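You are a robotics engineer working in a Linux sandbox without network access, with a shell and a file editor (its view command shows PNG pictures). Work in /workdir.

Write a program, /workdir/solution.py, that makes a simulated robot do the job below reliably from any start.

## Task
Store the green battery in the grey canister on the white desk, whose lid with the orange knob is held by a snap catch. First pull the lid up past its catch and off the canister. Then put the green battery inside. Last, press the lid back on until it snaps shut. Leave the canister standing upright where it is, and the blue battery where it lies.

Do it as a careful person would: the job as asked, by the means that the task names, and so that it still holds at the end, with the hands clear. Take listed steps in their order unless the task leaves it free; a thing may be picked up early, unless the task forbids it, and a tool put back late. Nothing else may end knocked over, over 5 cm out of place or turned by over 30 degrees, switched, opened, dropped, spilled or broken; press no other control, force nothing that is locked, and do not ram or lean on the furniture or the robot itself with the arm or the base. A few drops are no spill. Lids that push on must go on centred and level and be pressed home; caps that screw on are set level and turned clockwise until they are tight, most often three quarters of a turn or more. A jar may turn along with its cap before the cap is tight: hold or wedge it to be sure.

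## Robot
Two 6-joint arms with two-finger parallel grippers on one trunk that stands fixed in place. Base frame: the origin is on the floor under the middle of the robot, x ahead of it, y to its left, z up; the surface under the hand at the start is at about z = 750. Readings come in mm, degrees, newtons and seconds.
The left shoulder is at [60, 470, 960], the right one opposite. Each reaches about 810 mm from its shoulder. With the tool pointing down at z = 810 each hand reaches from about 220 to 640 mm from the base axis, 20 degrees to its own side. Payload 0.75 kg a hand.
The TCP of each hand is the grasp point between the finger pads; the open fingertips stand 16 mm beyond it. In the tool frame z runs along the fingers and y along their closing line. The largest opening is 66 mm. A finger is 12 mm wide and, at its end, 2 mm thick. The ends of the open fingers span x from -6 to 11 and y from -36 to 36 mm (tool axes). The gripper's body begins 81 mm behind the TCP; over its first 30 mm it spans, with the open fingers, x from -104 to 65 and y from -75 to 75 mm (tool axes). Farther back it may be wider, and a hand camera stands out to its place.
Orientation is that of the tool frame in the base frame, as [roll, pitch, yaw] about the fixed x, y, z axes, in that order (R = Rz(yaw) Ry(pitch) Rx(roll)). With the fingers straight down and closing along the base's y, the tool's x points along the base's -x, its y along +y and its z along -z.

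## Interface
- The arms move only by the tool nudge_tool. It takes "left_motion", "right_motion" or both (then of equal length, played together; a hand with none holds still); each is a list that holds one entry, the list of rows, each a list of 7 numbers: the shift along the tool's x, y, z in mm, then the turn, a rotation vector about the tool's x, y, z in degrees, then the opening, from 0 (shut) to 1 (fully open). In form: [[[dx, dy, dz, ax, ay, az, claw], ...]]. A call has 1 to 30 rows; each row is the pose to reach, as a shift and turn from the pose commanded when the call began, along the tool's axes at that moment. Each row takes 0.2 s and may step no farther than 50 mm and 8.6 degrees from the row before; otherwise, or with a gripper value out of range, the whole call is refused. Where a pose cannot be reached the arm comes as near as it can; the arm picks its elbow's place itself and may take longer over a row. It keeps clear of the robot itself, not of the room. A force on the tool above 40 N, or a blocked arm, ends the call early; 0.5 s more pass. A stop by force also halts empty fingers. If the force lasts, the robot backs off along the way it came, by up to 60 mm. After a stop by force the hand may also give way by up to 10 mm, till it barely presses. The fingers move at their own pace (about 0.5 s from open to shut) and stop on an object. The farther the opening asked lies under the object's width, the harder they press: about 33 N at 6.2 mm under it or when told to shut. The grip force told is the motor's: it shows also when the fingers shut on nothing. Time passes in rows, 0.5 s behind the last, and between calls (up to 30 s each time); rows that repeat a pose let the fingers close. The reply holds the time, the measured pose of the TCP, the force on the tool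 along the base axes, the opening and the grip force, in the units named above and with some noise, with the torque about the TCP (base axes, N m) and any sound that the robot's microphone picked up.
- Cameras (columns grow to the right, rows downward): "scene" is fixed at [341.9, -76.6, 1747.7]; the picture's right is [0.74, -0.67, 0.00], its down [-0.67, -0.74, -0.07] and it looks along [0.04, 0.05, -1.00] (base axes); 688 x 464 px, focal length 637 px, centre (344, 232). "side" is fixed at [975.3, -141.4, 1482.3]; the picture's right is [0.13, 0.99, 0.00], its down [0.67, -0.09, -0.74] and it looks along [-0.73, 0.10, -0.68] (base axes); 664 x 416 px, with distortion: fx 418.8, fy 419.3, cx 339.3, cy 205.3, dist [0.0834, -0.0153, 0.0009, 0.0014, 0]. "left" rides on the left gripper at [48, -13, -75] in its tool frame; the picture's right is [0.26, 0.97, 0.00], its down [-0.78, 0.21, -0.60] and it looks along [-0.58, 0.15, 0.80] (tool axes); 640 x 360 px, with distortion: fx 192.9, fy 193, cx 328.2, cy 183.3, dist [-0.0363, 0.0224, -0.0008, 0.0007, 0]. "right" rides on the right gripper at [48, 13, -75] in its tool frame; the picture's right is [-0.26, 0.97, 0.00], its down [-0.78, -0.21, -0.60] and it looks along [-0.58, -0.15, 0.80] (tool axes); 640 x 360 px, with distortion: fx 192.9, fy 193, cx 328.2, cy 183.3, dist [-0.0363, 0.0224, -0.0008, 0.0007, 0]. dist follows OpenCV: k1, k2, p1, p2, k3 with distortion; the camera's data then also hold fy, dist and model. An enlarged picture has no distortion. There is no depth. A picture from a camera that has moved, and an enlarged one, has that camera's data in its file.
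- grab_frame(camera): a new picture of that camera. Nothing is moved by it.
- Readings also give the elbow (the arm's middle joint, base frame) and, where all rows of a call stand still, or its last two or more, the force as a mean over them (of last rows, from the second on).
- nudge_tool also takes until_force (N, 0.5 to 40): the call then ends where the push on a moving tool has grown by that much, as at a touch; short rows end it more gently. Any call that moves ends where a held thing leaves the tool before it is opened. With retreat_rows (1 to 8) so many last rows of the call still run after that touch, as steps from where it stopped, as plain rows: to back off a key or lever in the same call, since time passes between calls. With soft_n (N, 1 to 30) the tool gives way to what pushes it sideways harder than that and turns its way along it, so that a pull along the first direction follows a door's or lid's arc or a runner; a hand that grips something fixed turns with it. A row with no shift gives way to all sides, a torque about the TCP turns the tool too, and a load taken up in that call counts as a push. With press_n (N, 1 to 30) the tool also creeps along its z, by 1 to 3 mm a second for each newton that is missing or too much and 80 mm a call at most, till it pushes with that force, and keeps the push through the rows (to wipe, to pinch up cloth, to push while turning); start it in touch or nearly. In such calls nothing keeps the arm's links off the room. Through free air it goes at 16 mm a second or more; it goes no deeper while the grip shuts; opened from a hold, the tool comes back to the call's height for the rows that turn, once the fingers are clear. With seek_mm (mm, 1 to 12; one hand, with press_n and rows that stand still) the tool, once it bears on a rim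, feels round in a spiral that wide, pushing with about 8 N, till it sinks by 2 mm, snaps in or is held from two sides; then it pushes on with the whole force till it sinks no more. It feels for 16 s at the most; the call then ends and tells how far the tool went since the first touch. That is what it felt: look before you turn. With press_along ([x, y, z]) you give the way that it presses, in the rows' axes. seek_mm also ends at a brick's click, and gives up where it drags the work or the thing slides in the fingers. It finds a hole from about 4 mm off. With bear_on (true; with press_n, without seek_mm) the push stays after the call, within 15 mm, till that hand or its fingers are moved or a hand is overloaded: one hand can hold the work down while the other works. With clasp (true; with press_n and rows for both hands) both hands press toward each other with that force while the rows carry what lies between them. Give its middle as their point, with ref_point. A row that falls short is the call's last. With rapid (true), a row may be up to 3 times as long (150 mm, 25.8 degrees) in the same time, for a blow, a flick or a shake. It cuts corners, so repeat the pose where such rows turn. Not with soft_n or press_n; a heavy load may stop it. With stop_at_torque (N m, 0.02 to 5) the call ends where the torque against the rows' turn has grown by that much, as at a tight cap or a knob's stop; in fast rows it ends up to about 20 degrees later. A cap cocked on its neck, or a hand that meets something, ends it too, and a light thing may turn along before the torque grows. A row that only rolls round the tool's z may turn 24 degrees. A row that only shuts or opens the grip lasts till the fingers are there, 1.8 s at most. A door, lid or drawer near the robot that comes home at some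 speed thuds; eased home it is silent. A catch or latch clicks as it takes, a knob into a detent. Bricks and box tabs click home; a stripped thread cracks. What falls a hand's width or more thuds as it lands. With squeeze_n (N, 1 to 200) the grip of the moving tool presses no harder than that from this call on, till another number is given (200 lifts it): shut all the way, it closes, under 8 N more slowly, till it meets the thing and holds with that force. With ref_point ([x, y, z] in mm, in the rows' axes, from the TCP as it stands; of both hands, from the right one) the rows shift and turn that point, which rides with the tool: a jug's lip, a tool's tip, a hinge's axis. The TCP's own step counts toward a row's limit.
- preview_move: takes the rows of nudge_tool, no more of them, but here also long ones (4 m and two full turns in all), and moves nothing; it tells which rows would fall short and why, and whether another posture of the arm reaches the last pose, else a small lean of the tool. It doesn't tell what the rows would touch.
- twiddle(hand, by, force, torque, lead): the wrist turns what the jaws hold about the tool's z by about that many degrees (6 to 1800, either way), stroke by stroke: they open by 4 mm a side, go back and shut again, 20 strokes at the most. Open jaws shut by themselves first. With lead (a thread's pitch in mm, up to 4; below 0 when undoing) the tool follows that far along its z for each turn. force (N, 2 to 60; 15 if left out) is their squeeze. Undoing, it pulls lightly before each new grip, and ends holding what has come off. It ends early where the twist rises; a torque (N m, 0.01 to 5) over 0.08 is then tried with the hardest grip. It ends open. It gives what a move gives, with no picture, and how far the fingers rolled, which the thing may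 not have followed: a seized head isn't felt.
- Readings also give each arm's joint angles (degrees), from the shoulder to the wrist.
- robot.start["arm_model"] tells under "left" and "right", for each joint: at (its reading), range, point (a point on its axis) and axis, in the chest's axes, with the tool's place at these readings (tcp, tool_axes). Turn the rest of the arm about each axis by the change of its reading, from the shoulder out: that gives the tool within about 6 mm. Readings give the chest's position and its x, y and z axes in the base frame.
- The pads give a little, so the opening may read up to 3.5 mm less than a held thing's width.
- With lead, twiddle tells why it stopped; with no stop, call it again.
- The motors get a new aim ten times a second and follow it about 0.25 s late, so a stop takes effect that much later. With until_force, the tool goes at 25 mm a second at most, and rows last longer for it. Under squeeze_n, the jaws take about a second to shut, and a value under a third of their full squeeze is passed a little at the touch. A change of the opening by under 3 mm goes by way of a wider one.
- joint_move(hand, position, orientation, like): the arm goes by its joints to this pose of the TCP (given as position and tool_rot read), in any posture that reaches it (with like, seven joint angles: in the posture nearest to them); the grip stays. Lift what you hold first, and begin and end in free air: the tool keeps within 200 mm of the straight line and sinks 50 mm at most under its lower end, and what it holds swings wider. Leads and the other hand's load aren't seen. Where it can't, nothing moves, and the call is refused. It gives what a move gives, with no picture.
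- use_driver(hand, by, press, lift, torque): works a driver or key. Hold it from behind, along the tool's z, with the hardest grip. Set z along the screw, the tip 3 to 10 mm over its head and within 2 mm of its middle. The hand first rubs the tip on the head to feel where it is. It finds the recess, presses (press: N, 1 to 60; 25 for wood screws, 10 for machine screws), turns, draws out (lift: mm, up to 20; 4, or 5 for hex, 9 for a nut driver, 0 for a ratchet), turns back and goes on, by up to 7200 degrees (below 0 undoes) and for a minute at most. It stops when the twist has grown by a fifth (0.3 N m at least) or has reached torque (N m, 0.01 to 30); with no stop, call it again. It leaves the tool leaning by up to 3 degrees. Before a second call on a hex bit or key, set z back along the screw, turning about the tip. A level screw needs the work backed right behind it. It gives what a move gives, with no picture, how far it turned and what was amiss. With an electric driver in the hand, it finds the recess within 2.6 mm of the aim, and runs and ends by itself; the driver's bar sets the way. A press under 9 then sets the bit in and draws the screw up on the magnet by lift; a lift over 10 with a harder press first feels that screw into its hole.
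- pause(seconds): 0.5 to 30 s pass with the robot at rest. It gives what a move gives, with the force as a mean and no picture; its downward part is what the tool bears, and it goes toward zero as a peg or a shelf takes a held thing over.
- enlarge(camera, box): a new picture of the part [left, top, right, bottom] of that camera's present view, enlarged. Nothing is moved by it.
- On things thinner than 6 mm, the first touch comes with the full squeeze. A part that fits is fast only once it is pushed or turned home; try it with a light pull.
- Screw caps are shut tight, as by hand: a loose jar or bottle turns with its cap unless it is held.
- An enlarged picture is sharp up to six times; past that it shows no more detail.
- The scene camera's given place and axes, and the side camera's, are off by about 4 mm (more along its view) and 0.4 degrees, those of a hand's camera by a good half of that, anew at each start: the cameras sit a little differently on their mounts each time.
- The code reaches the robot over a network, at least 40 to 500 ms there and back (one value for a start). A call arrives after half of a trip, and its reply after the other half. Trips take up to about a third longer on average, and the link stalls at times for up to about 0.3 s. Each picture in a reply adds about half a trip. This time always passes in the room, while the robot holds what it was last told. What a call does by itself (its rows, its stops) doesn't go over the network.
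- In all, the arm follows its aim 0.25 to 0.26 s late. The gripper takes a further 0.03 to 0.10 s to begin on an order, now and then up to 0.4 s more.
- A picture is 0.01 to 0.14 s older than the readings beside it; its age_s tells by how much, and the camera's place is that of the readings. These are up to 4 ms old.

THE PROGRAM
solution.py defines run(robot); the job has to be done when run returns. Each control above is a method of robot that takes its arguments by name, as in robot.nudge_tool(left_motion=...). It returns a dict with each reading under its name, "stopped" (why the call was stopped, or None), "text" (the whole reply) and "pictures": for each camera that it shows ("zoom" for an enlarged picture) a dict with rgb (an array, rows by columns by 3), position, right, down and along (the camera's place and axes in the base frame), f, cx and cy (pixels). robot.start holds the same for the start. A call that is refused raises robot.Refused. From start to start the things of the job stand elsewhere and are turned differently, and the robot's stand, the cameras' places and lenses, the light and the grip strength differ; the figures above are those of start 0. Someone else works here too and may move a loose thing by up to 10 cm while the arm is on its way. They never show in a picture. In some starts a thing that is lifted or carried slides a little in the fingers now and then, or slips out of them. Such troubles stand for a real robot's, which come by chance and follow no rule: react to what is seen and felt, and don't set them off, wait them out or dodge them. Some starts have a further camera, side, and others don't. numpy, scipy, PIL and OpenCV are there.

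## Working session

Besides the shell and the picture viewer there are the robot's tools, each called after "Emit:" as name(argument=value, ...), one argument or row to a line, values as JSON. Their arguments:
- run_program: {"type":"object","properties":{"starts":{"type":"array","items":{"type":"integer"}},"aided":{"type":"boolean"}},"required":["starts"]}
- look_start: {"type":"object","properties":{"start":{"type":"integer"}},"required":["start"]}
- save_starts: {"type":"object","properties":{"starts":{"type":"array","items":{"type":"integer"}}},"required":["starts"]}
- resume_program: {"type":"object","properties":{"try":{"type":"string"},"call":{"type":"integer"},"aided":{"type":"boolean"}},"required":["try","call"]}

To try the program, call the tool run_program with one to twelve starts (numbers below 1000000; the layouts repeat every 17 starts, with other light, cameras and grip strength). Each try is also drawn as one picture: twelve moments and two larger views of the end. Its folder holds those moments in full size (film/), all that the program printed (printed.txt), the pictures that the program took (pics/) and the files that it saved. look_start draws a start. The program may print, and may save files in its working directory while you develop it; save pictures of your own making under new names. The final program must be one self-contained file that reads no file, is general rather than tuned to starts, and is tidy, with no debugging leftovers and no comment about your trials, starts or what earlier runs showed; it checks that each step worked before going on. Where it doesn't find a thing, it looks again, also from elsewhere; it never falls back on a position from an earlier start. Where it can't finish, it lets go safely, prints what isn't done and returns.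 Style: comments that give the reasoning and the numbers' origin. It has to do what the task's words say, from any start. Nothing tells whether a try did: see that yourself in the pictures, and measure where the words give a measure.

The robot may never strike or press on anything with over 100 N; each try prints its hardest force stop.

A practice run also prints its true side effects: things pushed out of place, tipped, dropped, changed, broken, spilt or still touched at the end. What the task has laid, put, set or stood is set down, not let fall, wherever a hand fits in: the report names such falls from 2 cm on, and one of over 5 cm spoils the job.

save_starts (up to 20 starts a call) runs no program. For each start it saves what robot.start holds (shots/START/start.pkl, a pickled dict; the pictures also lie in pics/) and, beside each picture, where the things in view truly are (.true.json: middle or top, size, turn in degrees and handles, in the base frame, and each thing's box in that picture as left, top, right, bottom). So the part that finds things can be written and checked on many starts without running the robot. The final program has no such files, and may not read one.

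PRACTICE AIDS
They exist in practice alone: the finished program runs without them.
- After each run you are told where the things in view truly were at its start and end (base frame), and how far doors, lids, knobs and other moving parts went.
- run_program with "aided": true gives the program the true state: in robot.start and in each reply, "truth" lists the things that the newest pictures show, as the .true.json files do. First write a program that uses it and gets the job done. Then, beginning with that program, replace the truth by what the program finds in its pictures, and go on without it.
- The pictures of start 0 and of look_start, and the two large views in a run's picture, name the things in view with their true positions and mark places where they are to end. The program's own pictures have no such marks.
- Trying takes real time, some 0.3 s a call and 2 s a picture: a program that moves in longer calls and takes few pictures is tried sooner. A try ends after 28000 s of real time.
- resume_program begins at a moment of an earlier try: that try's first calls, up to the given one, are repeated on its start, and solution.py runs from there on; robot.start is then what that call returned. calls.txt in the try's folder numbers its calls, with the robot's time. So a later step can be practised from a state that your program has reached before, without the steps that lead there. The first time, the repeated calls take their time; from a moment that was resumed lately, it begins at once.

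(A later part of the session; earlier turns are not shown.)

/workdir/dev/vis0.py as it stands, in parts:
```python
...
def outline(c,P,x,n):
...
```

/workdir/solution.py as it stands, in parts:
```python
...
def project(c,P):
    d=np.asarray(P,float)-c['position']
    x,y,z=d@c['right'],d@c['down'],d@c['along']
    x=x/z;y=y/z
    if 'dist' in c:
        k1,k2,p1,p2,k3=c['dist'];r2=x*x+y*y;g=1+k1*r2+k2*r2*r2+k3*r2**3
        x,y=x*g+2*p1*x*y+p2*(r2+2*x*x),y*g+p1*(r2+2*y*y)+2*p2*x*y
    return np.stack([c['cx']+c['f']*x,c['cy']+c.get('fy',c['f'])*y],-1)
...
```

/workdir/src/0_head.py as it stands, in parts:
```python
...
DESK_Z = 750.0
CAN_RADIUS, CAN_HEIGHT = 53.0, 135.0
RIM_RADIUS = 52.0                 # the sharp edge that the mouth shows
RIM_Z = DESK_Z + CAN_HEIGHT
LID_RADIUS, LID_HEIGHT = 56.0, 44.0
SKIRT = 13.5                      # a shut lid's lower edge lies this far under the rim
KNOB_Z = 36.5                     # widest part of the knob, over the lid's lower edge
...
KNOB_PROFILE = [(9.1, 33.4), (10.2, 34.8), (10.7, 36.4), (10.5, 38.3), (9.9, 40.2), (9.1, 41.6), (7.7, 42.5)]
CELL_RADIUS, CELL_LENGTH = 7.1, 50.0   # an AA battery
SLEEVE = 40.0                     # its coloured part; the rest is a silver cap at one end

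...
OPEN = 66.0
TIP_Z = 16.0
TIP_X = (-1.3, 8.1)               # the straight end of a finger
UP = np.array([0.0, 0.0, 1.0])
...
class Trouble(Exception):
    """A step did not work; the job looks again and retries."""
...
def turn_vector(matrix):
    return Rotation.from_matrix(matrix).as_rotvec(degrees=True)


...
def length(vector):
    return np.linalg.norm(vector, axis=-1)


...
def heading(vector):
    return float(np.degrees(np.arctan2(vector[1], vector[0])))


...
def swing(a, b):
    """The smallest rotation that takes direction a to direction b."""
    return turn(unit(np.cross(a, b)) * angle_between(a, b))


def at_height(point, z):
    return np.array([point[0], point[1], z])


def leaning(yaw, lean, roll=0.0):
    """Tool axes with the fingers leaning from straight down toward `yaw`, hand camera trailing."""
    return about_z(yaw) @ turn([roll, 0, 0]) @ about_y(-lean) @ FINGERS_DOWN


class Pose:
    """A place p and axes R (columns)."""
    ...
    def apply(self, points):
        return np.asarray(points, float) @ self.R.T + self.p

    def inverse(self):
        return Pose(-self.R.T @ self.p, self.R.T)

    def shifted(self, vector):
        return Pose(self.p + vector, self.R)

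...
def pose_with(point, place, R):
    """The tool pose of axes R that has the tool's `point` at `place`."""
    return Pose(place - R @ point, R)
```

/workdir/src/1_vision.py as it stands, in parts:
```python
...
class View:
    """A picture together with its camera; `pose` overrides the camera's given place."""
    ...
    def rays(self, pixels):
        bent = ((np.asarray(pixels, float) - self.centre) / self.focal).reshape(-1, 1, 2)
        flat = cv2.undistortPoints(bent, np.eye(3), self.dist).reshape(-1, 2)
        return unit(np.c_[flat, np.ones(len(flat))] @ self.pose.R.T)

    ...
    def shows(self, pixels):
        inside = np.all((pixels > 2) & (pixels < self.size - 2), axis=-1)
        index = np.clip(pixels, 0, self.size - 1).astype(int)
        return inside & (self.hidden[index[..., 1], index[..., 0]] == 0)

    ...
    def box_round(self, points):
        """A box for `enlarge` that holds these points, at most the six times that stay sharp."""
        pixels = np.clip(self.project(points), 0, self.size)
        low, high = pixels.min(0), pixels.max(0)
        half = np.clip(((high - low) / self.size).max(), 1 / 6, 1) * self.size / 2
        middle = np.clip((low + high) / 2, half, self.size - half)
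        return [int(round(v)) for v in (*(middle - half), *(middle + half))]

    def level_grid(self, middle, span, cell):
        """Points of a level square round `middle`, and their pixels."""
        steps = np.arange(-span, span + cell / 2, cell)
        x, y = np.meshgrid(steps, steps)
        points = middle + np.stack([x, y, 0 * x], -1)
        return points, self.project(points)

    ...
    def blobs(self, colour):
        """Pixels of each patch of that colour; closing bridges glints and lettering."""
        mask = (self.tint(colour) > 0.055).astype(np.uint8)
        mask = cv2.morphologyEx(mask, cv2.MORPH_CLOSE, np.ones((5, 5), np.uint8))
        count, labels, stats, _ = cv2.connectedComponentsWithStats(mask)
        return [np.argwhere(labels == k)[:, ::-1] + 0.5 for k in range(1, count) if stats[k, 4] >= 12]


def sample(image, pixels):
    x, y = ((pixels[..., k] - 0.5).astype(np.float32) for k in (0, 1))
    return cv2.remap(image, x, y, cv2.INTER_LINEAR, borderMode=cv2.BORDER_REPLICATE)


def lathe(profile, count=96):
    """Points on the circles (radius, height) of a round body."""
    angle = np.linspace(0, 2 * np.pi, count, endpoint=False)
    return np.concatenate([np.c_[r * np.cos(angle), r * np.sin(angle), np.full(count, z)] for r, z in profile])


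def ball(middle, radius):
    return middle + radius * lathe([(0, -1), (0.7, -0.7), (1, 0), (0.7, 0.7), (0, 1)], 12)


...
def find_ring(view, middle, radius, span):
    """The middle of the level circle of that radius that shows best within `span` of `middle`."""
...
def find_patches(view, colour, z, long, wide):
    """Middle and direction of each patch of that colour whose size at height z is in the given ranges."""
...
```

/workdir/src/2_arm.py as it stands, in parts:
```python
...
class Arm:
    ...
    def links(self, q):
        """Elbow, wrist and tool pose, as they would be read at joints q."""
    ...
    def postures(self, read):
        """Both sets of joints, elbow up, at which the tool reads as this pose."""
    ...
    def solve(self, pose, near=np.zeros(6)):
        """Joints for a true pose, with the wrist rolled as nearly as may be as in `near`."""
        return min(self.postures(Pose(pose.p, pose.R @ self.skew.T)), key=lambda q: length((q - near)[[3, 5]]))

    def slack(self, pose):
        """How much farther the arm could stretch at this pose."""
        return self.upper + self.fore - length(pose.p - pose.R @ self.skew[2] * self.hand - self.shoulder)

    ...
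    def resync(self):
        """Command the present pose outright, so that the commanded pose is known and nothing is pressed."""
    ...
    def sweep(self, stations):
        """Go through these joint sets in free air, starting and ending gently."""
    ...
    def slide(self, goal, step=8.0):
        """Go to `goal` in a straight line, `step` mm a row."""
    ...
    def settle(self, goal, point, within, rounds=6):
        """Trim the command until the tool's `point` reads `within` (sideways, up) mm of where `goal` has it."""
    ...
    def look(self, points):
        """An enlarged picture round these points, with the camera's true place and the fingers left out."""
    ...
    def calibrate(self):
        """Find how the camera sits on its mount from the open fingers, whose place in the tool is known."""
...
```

View /workdir/view/a.png

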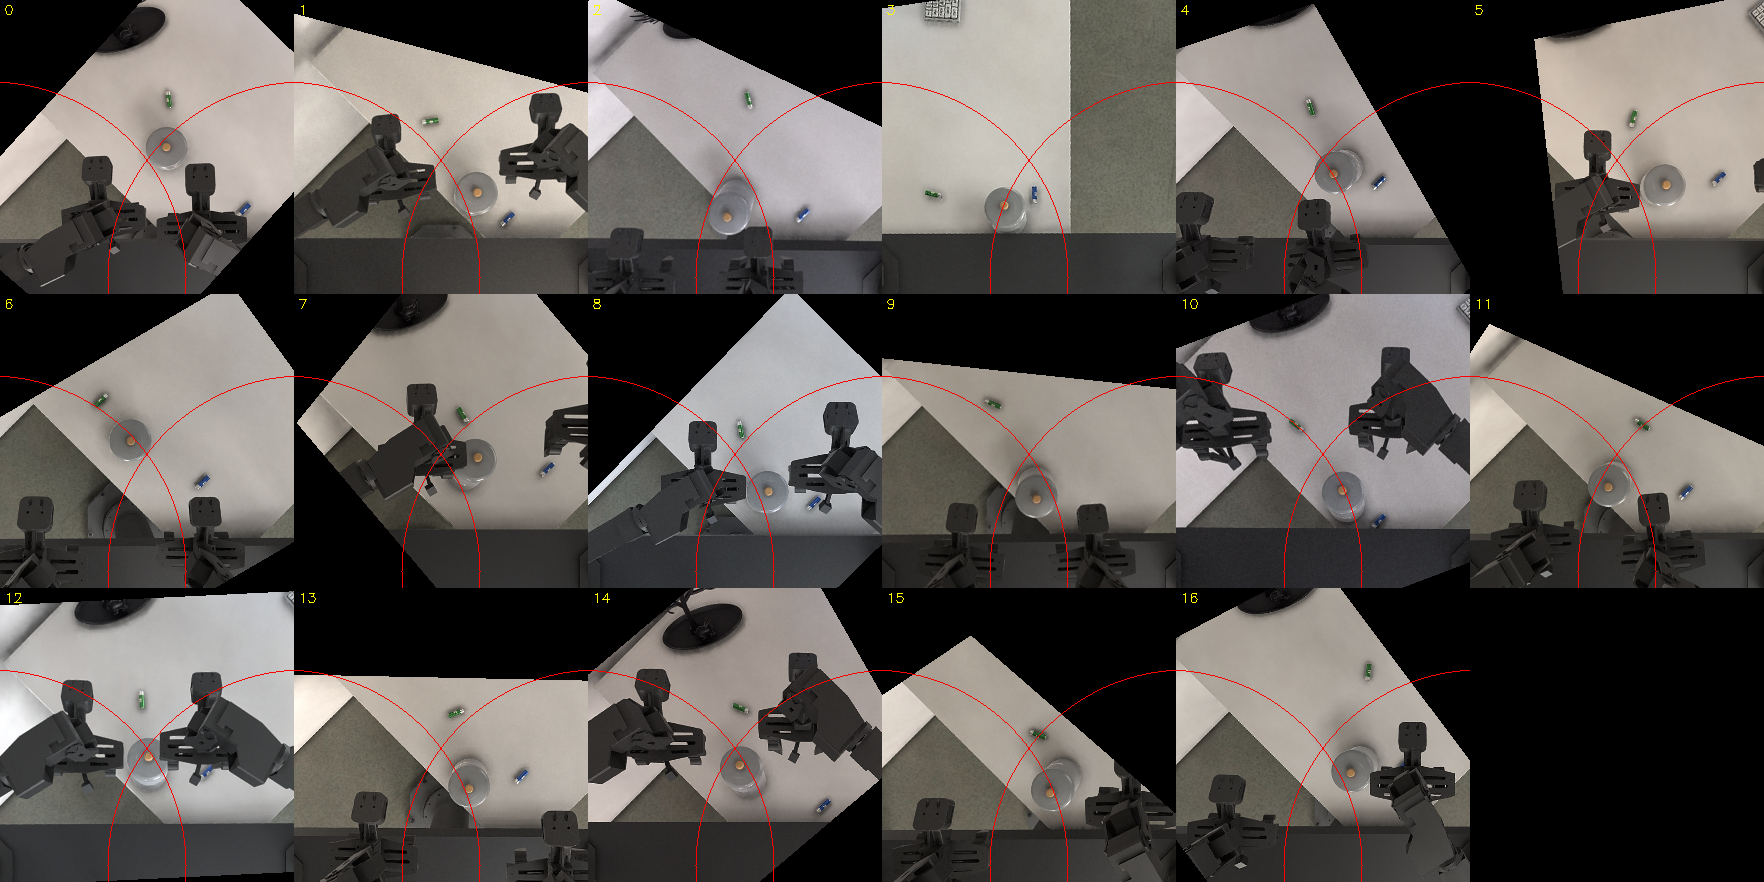

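```bash
cd /workdir/src && sed -i 's/^CELL_RADIUS, CELL_LENGTH = 7.1/CELL_RADIUS, CELL_LENGTH = 7.0/; s/^SLEEVE = 40.0 /SLEEVE = 38.0 /' 0_head.py && cat > 3_job.py <<'E'
# ---------------------------------------------------------------- the job

KNOB_GRIP = np.array([2.5, 0.0, 7.5])     # where the knob's widest part sits between the fingers
PLATE_X, PLATE_Z = 183.0, 835.0           # front edge and top of the plate that the arms stand on


class Desk:
    """A map of the bare desk, from a view in which `seed` lies on it."""

    CELL = 4.0

    def __init__(self, view, seed):
        self.points, pixels = view.level_grid(at_height(seed, DESK_Z), 420, self.CELL)
        shade = np.log(ndimage.gaussian_filter(sample(view.rgb.mean(2), pixels), 1.0) + 20)
        near = (length(self.points - seed) < 80) & view.shows(pixels)
        plain = (np.hypot(*np.gradient(shade)) < 0.03) & view.shows(pixels)
        labels, _ = ndimage.label(ndimage.binary_opening(plain & (shade > np.median(shade[near]) - 0.45), iterations=3))
        votes = np.bincount(labels[near], minlength=2)
        self.room = self.CELL * ndimage.distance_transform_edt(np.pad(labels == 1 + votes[1:].argmax(), 1))[1:-1, 1:-1]

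    def spots(self, room):
        free = self.room[::3, ::3] >= room
        return self.points[::3, ::3][free], self.room[::3, ::3][free]


def gap_to_post(balls, middle, radius, top):
    """Least distance of the balls from an upright cylinder on the desk."""
    beside, above = length(balls[:, :2] - middle[:2]) - radius, balls[:, 2] - top
    outside = np.hypot(np.maximum(beside, 0), np.maximum(above, 0))
    return float((outside + np.minimum(np.maximum(beside, above), 0) - balls[:, 3]).min())


class Job:
    def __init__(self, robot):
        self.robot = robot
        self.arms = [Arm(robot, "left"), Arm(robot, "right")]
        self.can = None
        self.lid = None
        self.cell = None
        self.blue = []
        self.desk = None

    def clearance(self, arm, q, other):
        balls = arm.balls(q)
        posts = [(p, 32, DESK_Z + 15) for p in self.blue]
        if self.can is not None:
            posts.append((self.can, CAN_RADIUS, RIM_Z))
        if self.lid is not None:
            posts += [(self.lid.p, LID_RADIUS, self.lid.p[2] + 24), (self.lid.p, 11, self.lid.p[2] + LID_HEIGHT)]
        plate = np.hypot(np.maximum(balls[:, 0] - PLATE_X, 0), np.maximum(balls[:, 2] - PLATE_Z, 0))
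        apart = (length(balls[:, None, :3] - other[:, :3]) - other[:, 3]).min(1)
        fixed = np.minimum.reduce([balls[:, 2] - DESK_Z + 12, plate, apart]) - balls[:, 3]
        return min([fixed.min()] + [gap_to_post(balls, *post) for post in posts])

    def other_balls(self, arm):
        other = self.arms[arm is self.arms[0]]
        return other.balls(other.aim)

    def travel(self, arm, goal):
        other = self.other_balls(arm)
        ends = min(self.clearance(arm, arm.aim, other), self.clearance(arm, goal, other))
        best = None
        for first, second in sorted(itertools.product((0, 8, 16, 26), repeat=2), key=sum):
            way = [arm.aim, arm.aim - first * np.eye(6)[1], goal - second * np.eye(6)[1], goal]
            gaps = [self.clearance(arm, q, other) for a, b in zip(way, way[1:])
                    for q in np.linspace(a, b, int(np.abs((b - a) / [2, 2, 3, 5, 5, 8]).max()) + 2)]
            if all(map(arm.allows, way[1:])) and (best is None or min(gaps) > best[0] + 1):
                best = min(gaps), way
                if min(gaps) > min(ends - 2, 30):
                    break
        if best is None or best[0] < min(ends - 4, 12):
            raise Trouble(f"no clear way for the {arm.side} arm")
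        arm.sweep(best[1][1:])

    def park(self, arm):
        rest = np.array([70.0, -25, 108, 0, 97, 0]) * arm.signs
        if np.abs(arm.aim - rest).max() > 3:
            self.travel(arm, rest)

    def overview(self, camera="scene"):
        return View(self.robot.grab_frame(camera=camera)["pictures"][camera])

    def level(self, arm, thing):
        """A thing known to be level shows the hand's own tilt; correct both."""
        pose = arm.pose
        back = swing(thing.axis, UP)
        arm.skew = arm.reading.R.T @ back @ pose.R
        return Pose(pose.p + back @ (thing.p - pose.p))

    def see_lid(self, arm, guess, scope, shift=5.0, tilt=4.0):
        view = arm.look(guess.apply(lathe([(LID_RADIUS + scope, 10)], 16)))
        knob = guess.apply(UP * KNOB_Z)
        seen = [p for p, _ in find_patches(view, "orange", knob[2], (12, 34), (9, 28))]
        if not seen:
            raise Trouble("the hand camera does not show the knob")
        found = min(seen, key=lambda p: length(p - knob))
        lid, share = fit_outline(view, lid_outline, guess.shifted(found - knob), shift, tilt)
        if share < 0.55:
            raise Trouble("the hand camera does not show the lid's outline")
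        return lid

    def see_rim(self, arm, guess, scope, tilt):
        view = arm.look(guess + lathe([(RIM_RADIUS + scope, 0)], 16))
        rim, share = fit_outline(view, rim_outline, Pose(find_ring(view, guess, RIM_RADIUS, scope)), 4.0, tilt)
        if share < 0.6:
            raise Trouble("the hand camera does not show the canister's rim")
        return rim

    def outward(self, arm, place, lean):
        return leaning(heading(place - arm.shoulder), lean)

    def least_lean(self, arm, place, slack):
        for lean in range(0, 36, 2):
            if arm.slack(Pose(place, self.outward(arm, place, lean))) > slack:
                return lean
        return np.inf

    # The lid

    def grip_knob(self, arm, lean):
        def over(height):
            R = self.outward(arm, self.lid.p, lean)
            return pose_with(KNOB_GRIP, self.lid.apply(UP * (KNOB_Z + height)), R)

        self.travel(arm, arm.solve(over(50)))
        arm.calibrate()
        self.lid = self.level(arm, self.see_lid(arm, self.lid, 30))
        arm.claw = 44 / OPEN
        arm.slide(over(20))
        self.lid = self.level(arm, self.see_lid(arm, self.lid, 8, 2.0, 1.5))
        arm.slide(over(0), 5)
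        arm.settle(over(0), KNOB_GRIP, (0.8, 1.0))
        arm.grip(0)
        if not 15 < arm.opening < 24:
            raise Trouble("the fingers did not shut on the knob")

    def cell_grips(self, arm, cell):
        other = self.other_balls(arm)
        found = []
        for sign, lean, roll in itertools.product((-1, 1), range(48, -1, -4), range(-16, 17, 4)):
            grip = cell_grip(cell, sign, lean, roll)
            poses = [grip, grip.shifted(UP * 40)]
            if min(map(arm.slack, poses)) < 9:
                continue
            q = [arm.solve(pose) for pose in poses]
            if not all(map(arm.allows, q)) or np.abs(q[0] - q[1]).max() > 40:
                continue
            gap = min(self.clearance(arm, k, other) for k in q)
            if gap > 8:
                straight = max(0, 20 - min(abs(k[4]) for k in q))
                found.append((48 - lean + 0.7 * abs(roll) + straight, sign, lean, roll))
        return found


def cell_point(lean, roll):
    """Where the battery's axis crosses the fingers' ends, with their lower corner just clear of the desk."""
    depth = CELL_RADIUS - 1.2 - 8 * abs(np.sin(np.radians(roll)))
    sine, cosine = np.sin(np.radians(lean)), np.cos(np.radians(lean))
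    along = min(depth / max(sine, 0.01), 4.7 + 4 * sine)
    return np.array([TIP_X[1] - along, 0, TIP_Z - (depth - along * sine) / cosine])


def cell_grip(cell, sign, lean, roll):
    ahead = sign * cell.axis
    R = swing(at_height(ahead, 0), ahead) @ leaning(heading(ahead), lean, roll)
    return pose_with(cell_point(lean, roll), cell.p - ahead * (SLEEVE / 2 - 9), R)


E
cd ../dev && cat > wrap.py <<'E'
# ======== development wrapper
import pickle as _pk, os as _os
np.set_printoptions(suppress=True,precision=1,linewidth=170)
_LOG={'fits':[],'moves':[],'n':0,'truth':None,'t':0}
class _Spy:
    def __init__(s,r): s._r=r; s.start=r.start; s.Refused=r.Refused; _LOG['truth']=r.start.get('truth')
    def __getattr__(s,name):
        def call(**kw):
            _LOG['n']+=1
            try: r=getattr(s._r,name)(**kw)
            except s.Refused as e:
                print('#%d REFUSED'%_LOG['n'],name,e); raise
            if r.get('truth') and r.get('pictures'): _LOG['truth']=r['truth']
            _LOG['t']=r.get('time',_LOG['t'])
            odd={k:v for k,v in r.items() if v and not k.startswith(('left_','right_','chest')) and 'joints allow' not in k and k not in('text','pictures','time','truth','taken')}
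            if odd: print('#%d'%_LOG['n'],name,odd)
            return r
        return call
def _truth():
    return ' | '.join('%s %s t%s y%s'%(o['name'][:3],[int(v) for v in o['centre']],o['tilt'],int(o['yaw'])) for o in (_LOG['truth'] or []) if o['name'][:3] in('can','lid','aa ') and not(o['name'][:2]=='aa' and o['yaw']==-45))
_fit=fit_outline
def fit_outline(view,outline,guess,shift,tilt):
    pose,share=_fit(view,outline,guess,shift,tilt)
    print('#%d t%.0f fit %s p'%(_LOG['n'],_LOG['t'],outline.__name__[:-8]),pose.p,'d',pose.p-guess.p,'axis',np.degrees(pose.axis),'share %.2f'%share,_truth())
    im=np.ascontiguousarray(view.rgb[...,::-1]).astype(np.uint8)
    _LOG['fits'].append(dict(n=_LOG['n'],name=outline.__name__,png=cv2.imencode('.png',im)[1],hid=cv2.imencode('.png',view.hidden)[1],cam=(view.pose.p,view.pose.R),focal=view.focal,centre=view.centre,dist=view.dist,guess=(guess.p,guess.R),pose=(pose.p,pose.R),shift=shift,tilt=tilt,share=share,truth=_LOG['truth']))
    px=view.project(pose.apply(np.concatenate(outline(view,pose))))
    for p,ok in zip(px,view.shows(px)): cv2.circle(im,tuple(np.round((np.clip(p,-99,9999)-.5)*8).astype(int).tolist()),8,(0,0,255) if ok else(255,0,0),-1,cv2.LINE_AA,3)
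    cv2.imwrite('fit_%03d_%02d_%s.jpg'%(_LOG['n'],len(_LOG['fits']),outline.__name__[:3]),im)
    return pose,share
_send=Arm.send
def _send2(s,commands,*a,**k):
    try: return _send(s,commands,*a,**k)
    finally:
        qc=min(s.postures(s.command),key=lambda q:length(q-s.joints))
        _LOG['moves'].append(dict(n=_LOG['n'],t=_LOG['t'],side=s.side,qc=qc,qm=s.joints,aim=s.aim,lead=s.lead.copy(),trim=s.trim.copy(),F=s.force,w=s.opening,p=s.reading.p,pa=s.links(s.aim)[2].p,rows=len(commands)))
Arm.send=_send2
_settle=Arm.settle
def _settle2(s,goal,point,*a,**k):
    n=_LOG['n']; e0=s.pose.apply(point)-goal.apply(point); ok=_settle(s,goal,point,*a,**k)
    print('#%d settle'%_LOG['n'],ok,'rounds',_LOG['n']-n,e0,'->',s.pose.apply(point)-goal.apply(point),turn_vector(s.pose.R@goal.R.T),'q',s.joints.round())
    return ok
Arm.settle=_settle2
_grip=Arm.grip
def _grip2(s,*a,**k):
    _grip(s,*a,**k); print('#%d grip'%_LOG['n'],s.side,a,'->',s.opening)
Arm.grip=_grip2
_run=run
def run(robot):
    try: _run(_Spy(robot))
    finally: _pk.dump(_LOG,open('log.pkl','wb'))
E
cat > x1.py <<'E'
def run(robot):
    j=Job(robot)
    v=View(robot.start['pictures']['scene'])
    k=find_patches(v,'orange',908,(12,34),(12,28))[0][0]
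    j.can=at_height(k,RIM_Z); j.lid=Pose(at_height(k,RIM_Z-SKIRT))
    for a in j.arms: a.resync(); a.calibrate(); j.park(a)
    v=j.overview()
    p,ax=find_patches(v,'green',757,(25,60),(6,22))[0]; j.cell=Pose(p,swing(UP,ax))
    arm=j.arms[1]; lean=0
    j.grip_knob(arm,lean)
    j.can=j.lid.p+UP*SKIRT
    home=arm.pose
    held=arm.pose.inverse()@j.see_lid(arm,j.lid,6,2,2); j.lid=None
    arm.slide(home.shifted(UP*45),3)
    held2=arm.pose.inverse()@j.see_lid(arm,arm.pose@held,6,2,2); print('held',held.p,held2.p,np.degrees(held.axis),np.degrees(held2.axis),arm.pose.p-home.p)
    spot=np.array([450,-250,DESK_Z]); R=j.outward(arm,spot,lean); R=swing(R@held2.axis,UP)@R
    arm.load=np.c_[held2.apply(lathe([(45,11)],12)),np.full(12,13)]
    j.travel(arm,arm.solve(pose_with(held2.p,spot+UP*30,R)))
    for h in(12,8,4,0,-4,-8):
        arm.slide(pose_with(held2.p,spot+UP*h,R),4); print(h,arm.pose.apply(held2.p),arm.force)
    arm.resync(); print(arm.pose.apply(held2.p),arm.force)
    j.lid=arm.pose@held2
    arm.grip(44); arm.load=np.zeros((0,4)); arm.slide(arm.pose.shifted(UP*45))
    j.lid=j.level(arm,j.see_lid(arm,j.lid,15)); print('skew',turn_vector(arm.skew))
    c,sign,ln,roll=min(j.cell_grips(arm,j.cell)); print('grip',c,sign,ln,roll)
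    j.travel(arm,arm.solve(cell_grip(j.cell,sign,ln,roll).shifted(UP*40)))
    for h in(16,0):
        view=arm.look(ball(j.cell.p,45 if h else 28))
        px=max(view.blobs('green'),key=len); d=length(j.cell.p-view.pose.p)
        j.cell,sh=fit_outline(view,sleeve_outline,Pose(view.pose.p+view.rays(px.mean(0))[0]*d,j.cell.R),8 if h else 3,5 if h else 2)
        arm.claw=30/OPEN
        g=cell_grip(j.cell,sign,ln,roll).shifted(UP*h); arm.slide(g,5); arm.settle(g,cell_point(ln,roll),(2,3) if h else(1.5,.8))
    arm.look(ball(j.cell.p,40))
    def zs(P,r):
        robot.enlarge(camera='side',box=View(robot.start['pictures']['side']).box_round(ball(P,r)))
    arm.grip(0); arm.look(ball(j.cell.p,40)); zs(j.cell.p,60)
    arm.load=np.array([[-10,0,28,14],[-22,0,38,14]])
    arm.slide(g.shifted(UP*40))
    R=j.outward(arm,j.can,0)
    j.travel(arm,arm.solve(Pose(j.can+UP*75,R))); zs(arm.pose.p,70)
    rim=j.level(arm,j.see_rim(arm,j.can,25,4)); print('skew',turn_vector(arm.skew),rim.p,j.can)
    arm.slide(Pose(rim.p-UP*15,R)); arm.settle(Pose(rim.p-UP*15,R),np.array([0,0,-50.]),(1.5,3))
    arm.slide(Pose(rim.p-UP*65,R),5); arm.settle(Pose(rim.p-UP*65,R),np.array([0,0,-50.]),(1.5,1.5),2)
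    zs(j.can,90); print(_truth())
    arm.grip(21); arm.slide(Pose(rim.p+UP*60,R),5)
    rim=j.level(arm,j.see_rim(arm,rim.p,15,2)); print('skew',turn_vector(arm.skew),rim.p,j.can); j.can=rim.p
    skew=arm.skew
    j.grip_knob(arm,lean); held=arm.pose.inverse()@j.lid; j.lid=None
    arm.slide(arm.pose.shifted(UP*30)); arm.load=np.c_[held.apply(lathe([(45,11)],12)),np.full(12,13)]
    arm.skew=skew
    j.travel(arm,arm.solve(pose_with(held.p,j.can+UP*30,R)))
    lid=j.see_lid(arm,arm.pose@held,6,2,3); held=arm.pose.inverse()@lid; R=swing(R@held.axis,UP)@R
    g=pose_with(held.p,j.can+UP*4,R); arm.slide(g,5); arm.settle(g,held.p,(.5,1.2),10)
    zs(j.can,70); print(_truth())
    for h in(-4,-10,-14,-18,-22,-26,-30,-35,-40):
        arm.slide(pose_with(held.p,j.can+UP*h,R),3); j.overview('side'); print(h,arm.pose.apply(held.p)-j.can,arm.force,arm.opening,_truth())
    arm.resync(); arm.grip(44); arm.slide(arm.pose.shifted(UP*40)); j.see_lid(arm,Pose(j.can-UP*SKIRT),10)
E
cd .. && cat src/[0-3]*.py dev/x1.py dev/wrap.py > solution.py
```

```text
(no output)
```

Emit:
run_program(
  starts=[8],
  aided=true,
)

```text
start 8: the program ran to its end; ended at 105 s after 81 calls; force stops 0; side effects: none; picture: runs/009_start8/film.png
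truly, at the start (base frame, mm): canister middle [294.0, -86.0, 817.0], turned -98.0 degrees; aa battery middle [488.0, -18.0, 757.0], turned -169.0 degrees; lid middle [294.0, -86.0, 893.0], turned -98.0 degrees; aa battery middle [268.0, -235.0, 757.0], turned -45.0 degrees
truly, at the end (base frame, mm): canister middle [294.0, -79.0, 817.0], turned -98.0 degrees; aa battery middle [297.0, -71.0, 761.0], turned -122.0 degrees; lid middle [294.0, -79.0, 893.0], turned -98.0 degrees; aa battery middle [268.0, -235.0, 757.0], turned -45.0 degrees
truly, parts that move: shift key slides from 0 (shut) to 2 (open) mm: -0 at the start, -0 to -0 on the way, -0 at the end
e 1.00 can [292, -86, 817] t0 y-99 | aa  [294, -78, 761] t31 y-123 | lid [450, -246, 772] t0 y-126
skew [-0.2 -2.7 -0. ] [296.1 -93.4 884.8] [299.3 -92.9 886.9]
#50 t77 fit lid p [ 450.6 -249.5  751.6] d [-0.2  0.1 -0.2] axis [ 0.6 -0.2 57.3] share 0.97 can [292, -86, 817] t0 y-99 | aa  [294, -78, 761] t31 y-123 | lid [450, -246, 772] t0 y-126
#52 t79 fit lid p [ 451.3 -249.8  751.3] d [-0.3 -0.1 -0.3] axis [ 1.   0.5 57.3] share 0.90 can [292, -86, 817] t0 y-99 | aa  [294, -78, 761] t31 y-123 | lid [450, -246, 772] t0 y-126
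#53 settle True rounds 0 [ 0.1  0.5 -0.5] -> [ 0.1  0.5 -0.5] [-0.  -0.1  0.2] q [29. 36. 90.  0. 59. -0.]
#54 grip right (0,) -> 19.9
#57 t88 fit lid p [292.1 -92.7 916. ] d [-0.   0.6  0.5] axis [-0.7 -1.  57.3] share 0.94 can [292, -86, 817] t0 y-99 | aa  [294, -78, 761] t31 y-123 | lid [288, -85, 935] t1 y-98
#58 settle True rounds 0 [-0.4  0.2  0.1] -> [-0.4  0.2  0.1] [-0.  -0.1 -0.1] q [58. 23. 82. -0. 78.  1.]
can [292, -86, 817] t0 y-99 | aa  [294, -78, 761] t31 y-123 | lid [291, -86, 908] t1 y-98
-4 [ 0.5  0.2 -3. ] [0.2 2.8 5.4] 19.9 can [292, -86, 817] t0 y-99 | aa  [294, -78, 761] t31 y-123 | lid [292, -85, 901] t1 y-99
-10 [ 1.   0.4 -9. ] [-1.2  1.2  5. ] 19.9 can [292, -86, 817] t0 y-99 | aa  [294, -77, 761] t30 y-123 | lid [293, -85, 895] t1 y-99
#64 nudge_tool {'heard': 'snap'}
-14 [  1.1   0.4 -11. ] [ 2.7  4.1 11.7] 19.9 can [293, -85, 817] t0 y-99 | aa  [294, -77, 761] t31 y-123 | lid [293, -85, 893] t1 y-99
-18 [  1.5   0.8 -11. ] [ 5.5  8.6 17.4] 19.9 can [293, -85, 817] t0 y-99 | aa  [295, -77, 761] t31 y-123 | lid [293, -85, 893] t1 y-99
-22 [  2.    1.7 -11. ] [ 4.8  6.6 19.8] 19.9 can [293, -85, 817] t0 y-99 | aa  [295, -76, 761] t31 y-123 | lid [293, -85, 893] t1 y-98
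-26 [  2.4   2.4 -11. ] [ 3.6  5.2 23.5] 19.9 can [293, -84, 817] t0 y-99 | aa  [295, -76, 761] t31 y-123 | lid [293, -84, 893] t0 y-99
-30 [  3.1   3.5 -12.7] [ 3.2  5.3 26.9] 18.7 can [294, -83, 817] t0 y-99 | aa  [296, -74, 761] t30 y-122 | lid [294, -83, 893] t0 y-98
-35 [  3.9   4.6 -13. ] [ 2.7  3.1 33. ] 18.7 can [295, -82, 817] t0 y-99 | aa  [296, -73, 761] t30 y-122 | lid [295, -82, 893] t0 y-99
-40 [  5.    6.1 -13.1] [ 3.7  5.1 38.1] 18.7 can [295, -81, 817] t0 y-98 | aa  [297, -72, 761] t30 y-122 | lid [295, -81, 893] t0 y-99
#79 grip right (44,) -> 43.7
#81 t104 fit lid p [297.5 -87.  873.4] d [-1.2 -0.9  2.1] axis [ 1.4  0.6 57.3] share 0.91 can [294, -79, 817] t0 y-98 | aa  [297, -71, 761] t30 y-122 | lid [294, -79, 893] t0 y-98
```

```bash
cd /workdir && d=$(ls -d runs/* | tail -1); head -n -12 $d/printed.txt | cut -c1-220
```

```text
#2 t1 fit fingers p [-2.9  2.   4.3] d [-2.9  2.   4.3] axis [ 0.  -0.  57.3] share 0.70 can [294, -86, 817] t0 y-98 | aa  [488, -18, 757] t0 y-169 | lid [294, -86, 893] t0 y-98
#5 t7 fit fingers p [3.6 0.1 2.6] d [3.6 0.1 2.6] axis [ 0.  -0.  57.3] share 0.80 can [294, -86, 817] t0 y-98 | aa  [488, -18, 757] t0 y-169 | lid [294, -86, 893] t0 y-98
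#9 t16 fit lid p [295.4 -97.6 873.5] d [-2.3 -1.9  2. ] axis [ 2.7  2.9 57.2] share 0.98 can [294, -86, 817] t0 y-98 | aa  [488, -18, 757] t0 y-169 | lid [294, -86, 893] t0 y-98
#11 t18 fit lid p [299.4 -93.1 873.5] d [0.2 0.1 0.1] axis [-0.1  0.2 57.3] share 0.90 can [294, -86, 817] t0 y-98 | aa  [488, -18, 757] t0 y-169 | lid [294, -86, 893] t0 y-98
#13 settle True rounds 1 [ 0.4 -0.8  0.7] -> [-0.4 -0.1  0.1] [ 0.2 -0.  -0.1] q [57. 24. 84.  1. 76. -0.]
#14 grip right (0,) -> 19.9
#15 t22 fit lid p [298.6 -93.1 873.6] d [0.2 0.2 0.2] axis [-0.6 -0.5 57.3] share 0.98 can [294, -86, 818] t0 y-98 | aa  [488, -18, 757] t0 y-169 | lid [294, -86, 893] t0 y-98
#16 nudge_tool {'heard': 'pop'}
#17 t26 fit lid p [296.9 -92.9 913.9] d [-0.1  0.1 -0.2] axis [-0.2 -0.3 57.3] share 0.99 can [294, -86, 817] t0 y-98 | aa  [488, -18, 757] t0 y-169 | lid [292, -86, 934] t0 y-98
held [ 2.9  0.1 43.8] [ 2.5  0.4 44. ] [  0.6   0.4 -57.3] [  0.7   0.3 -57.3] [-1.6  0.5 40.3]
12 [ 450.6 -249.9  762.9] [2.  2.1 4.3]
8 [ 450.4 -250.1  757.7] [1.8 2.  5.1]
4 [ 449.8 -250.3  753.5] [-1.2 -0.3  5.4]
0 [ 450.6 -249.5  751.8] [1.5 0.1 8.3]
-4 [ 451.  -249.3  751.5] [ 0.8 -0.1 13.5]
-8 [ 451.9 -248.9  751.3] [-4.3 -2.1 19.6]
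[ 451.9 -248.7  751.2] [-0.2  0.5 -0.1]
#26 grip right (44,) -> 43.7
#28 t41 fit lid p [ 453.3 -249.6  751.8] d [ 0.3 -0.2  0.5] axis [-1.  -0.2 57.3] share 0.93 can [294, -86, 817] t0 y-98 | aa  [488, -18, 757] t0 y-169 | lid [450, -246, 772] t0 y-126
skew [ 0.4 -3.  -0. ]
grip 16.0 -1 32 0
#30 t45 fit sleeve p [495.5 -30.3 753.7] d [ 11.3  -0.9 -11.5] axis [-56.4  -9.5  -3. ] share 0.91 can [294, -86, 817] t0 y-98 | aa  [488, -18, 757] t0 y-169 | lid [450, -246, 772] t0 y-126
#31 settle True rounds 0 [0.8 1.3 1.9] -> [0.8 1.3 1.9] [0.3 0.1 0.1] q [ 53.  50.  71. -34.  39.  66.]
#32 t47 fit sleeve p [491.8 -28.6 756. ] d [-4.7 -0.4  0.7] axis [-56.5  -9.1  -1.7] share 0.86 can [294, -86, 817] t0 y-98 | aa  [488, -18, 757] t0 y-169 | lid [450, -246, 772] t0 y-126
#33 settle True rounds 0 [ 0.4 -0.8  0.3] -> [ 0.4 -0.8  0.3] [ 0.   0.1 -0.3] q [ 53.  52.  70. -33.  40.  67.]
#35 grip right (0,) -> 13.3
#41 t58 fit rim p [298.1 -93.5 884.8] d [-0.1 -0.6 -2.2] axis [-1.3 -0.6 57.3] share 1.00 can [294, -86, 817] t0 y-98 | aa  [299, -75, 940] t33 y-122 | lid [450, -246, 772] t0 y-126
skew [-0.4 -1.8 -0. ] [296.4 -94.4 884.8] [299.3 -92.9 886.9]
#42 settle True rounds 0 [ 0.9 -0.4  1.7] -> [ 0.9 -0.4  1.7] [ 0.2 -0.2  0.1] q [58. 25. 91. -0. 65.  0.]
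#44 settle True rounds 1 [0.1 1.8 1.1] -> [ 0.4  0.3 -0.9] [ 0.  -0.1 -0.1] q [58. 30. 94. -0. 57.  1.]
can [294, -86, 817] t0 y-98 | aa  [299, -77, 797] t31 y-122 | lid [450, -246, 772] t0 y-126
#46 grip right (21,) -> 21.1
#48 t73 fit rim p [295.5 -94.1 884.7] d [ 0.1  0.3 -0.1] axis [ 0.6  0.7 57.3] share 1.00 can [292, -86, 817] t0 y-99 | aa  [294, -78, 761] t31 y-123 | lid [450, -246, 772] t0 y-126
skew [-0.2 -2.7 -0. ] [296.1 -93.4 884.8] [299.3 -92.9 886.9]
#50 t77 fit lid p [ 450.6 -249.5  751.6] d [-0.2  0.1 -0.2] axis [ 0.6 -0.2 57.3] share 0.97 can [292, -86, 817] t0 y-99 | aa  [294, -78, 761] t31 y-123 | lid [450, -246, 772] t0 y-126
#52 t79 fit lid p [ 451.3 -249.8  751.3] d [-0.3 -0.1 -0.3] axis [ 1.   0.5 57.3] share 0.90 can [292, -86, 817] t0 y-99 | aa  [294, -78, 761] t31 y-123 | lid [450, -246, 772] t0 y-126
#53 settle True rounds 0 [ 0.1  0.5 -0.5] -> [ 0.1  0.5 -0.5] [-0.  -0.1  0.2] q [29. 36. 90.  0. 59. -0.]
#54 grip right (0,) -> 19.9
#57 t88 fit lid p [292.1 -92.7 916. ] d [-0.   0.6  0.5] axis [-0.7 -1.  57.3] share 0.94 can [292, -86, 817] t0 y-99 | aa  [294, -78, 761] t31 y-123 | lid [288, -85, 935] t1 y-98
#58 settle True rounds 0 [-0.4  0.2  0.1] -> [-0.4  0.2  0.1] [-0.  -0.1 -0.1] q [58. 23. 82. -0. 78.  1.]
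can [292, -86, 817] t0 y-99 | aa  [294, -78, 761] t31 y-123 | lid [291, -86, 908] t1 y-98
```

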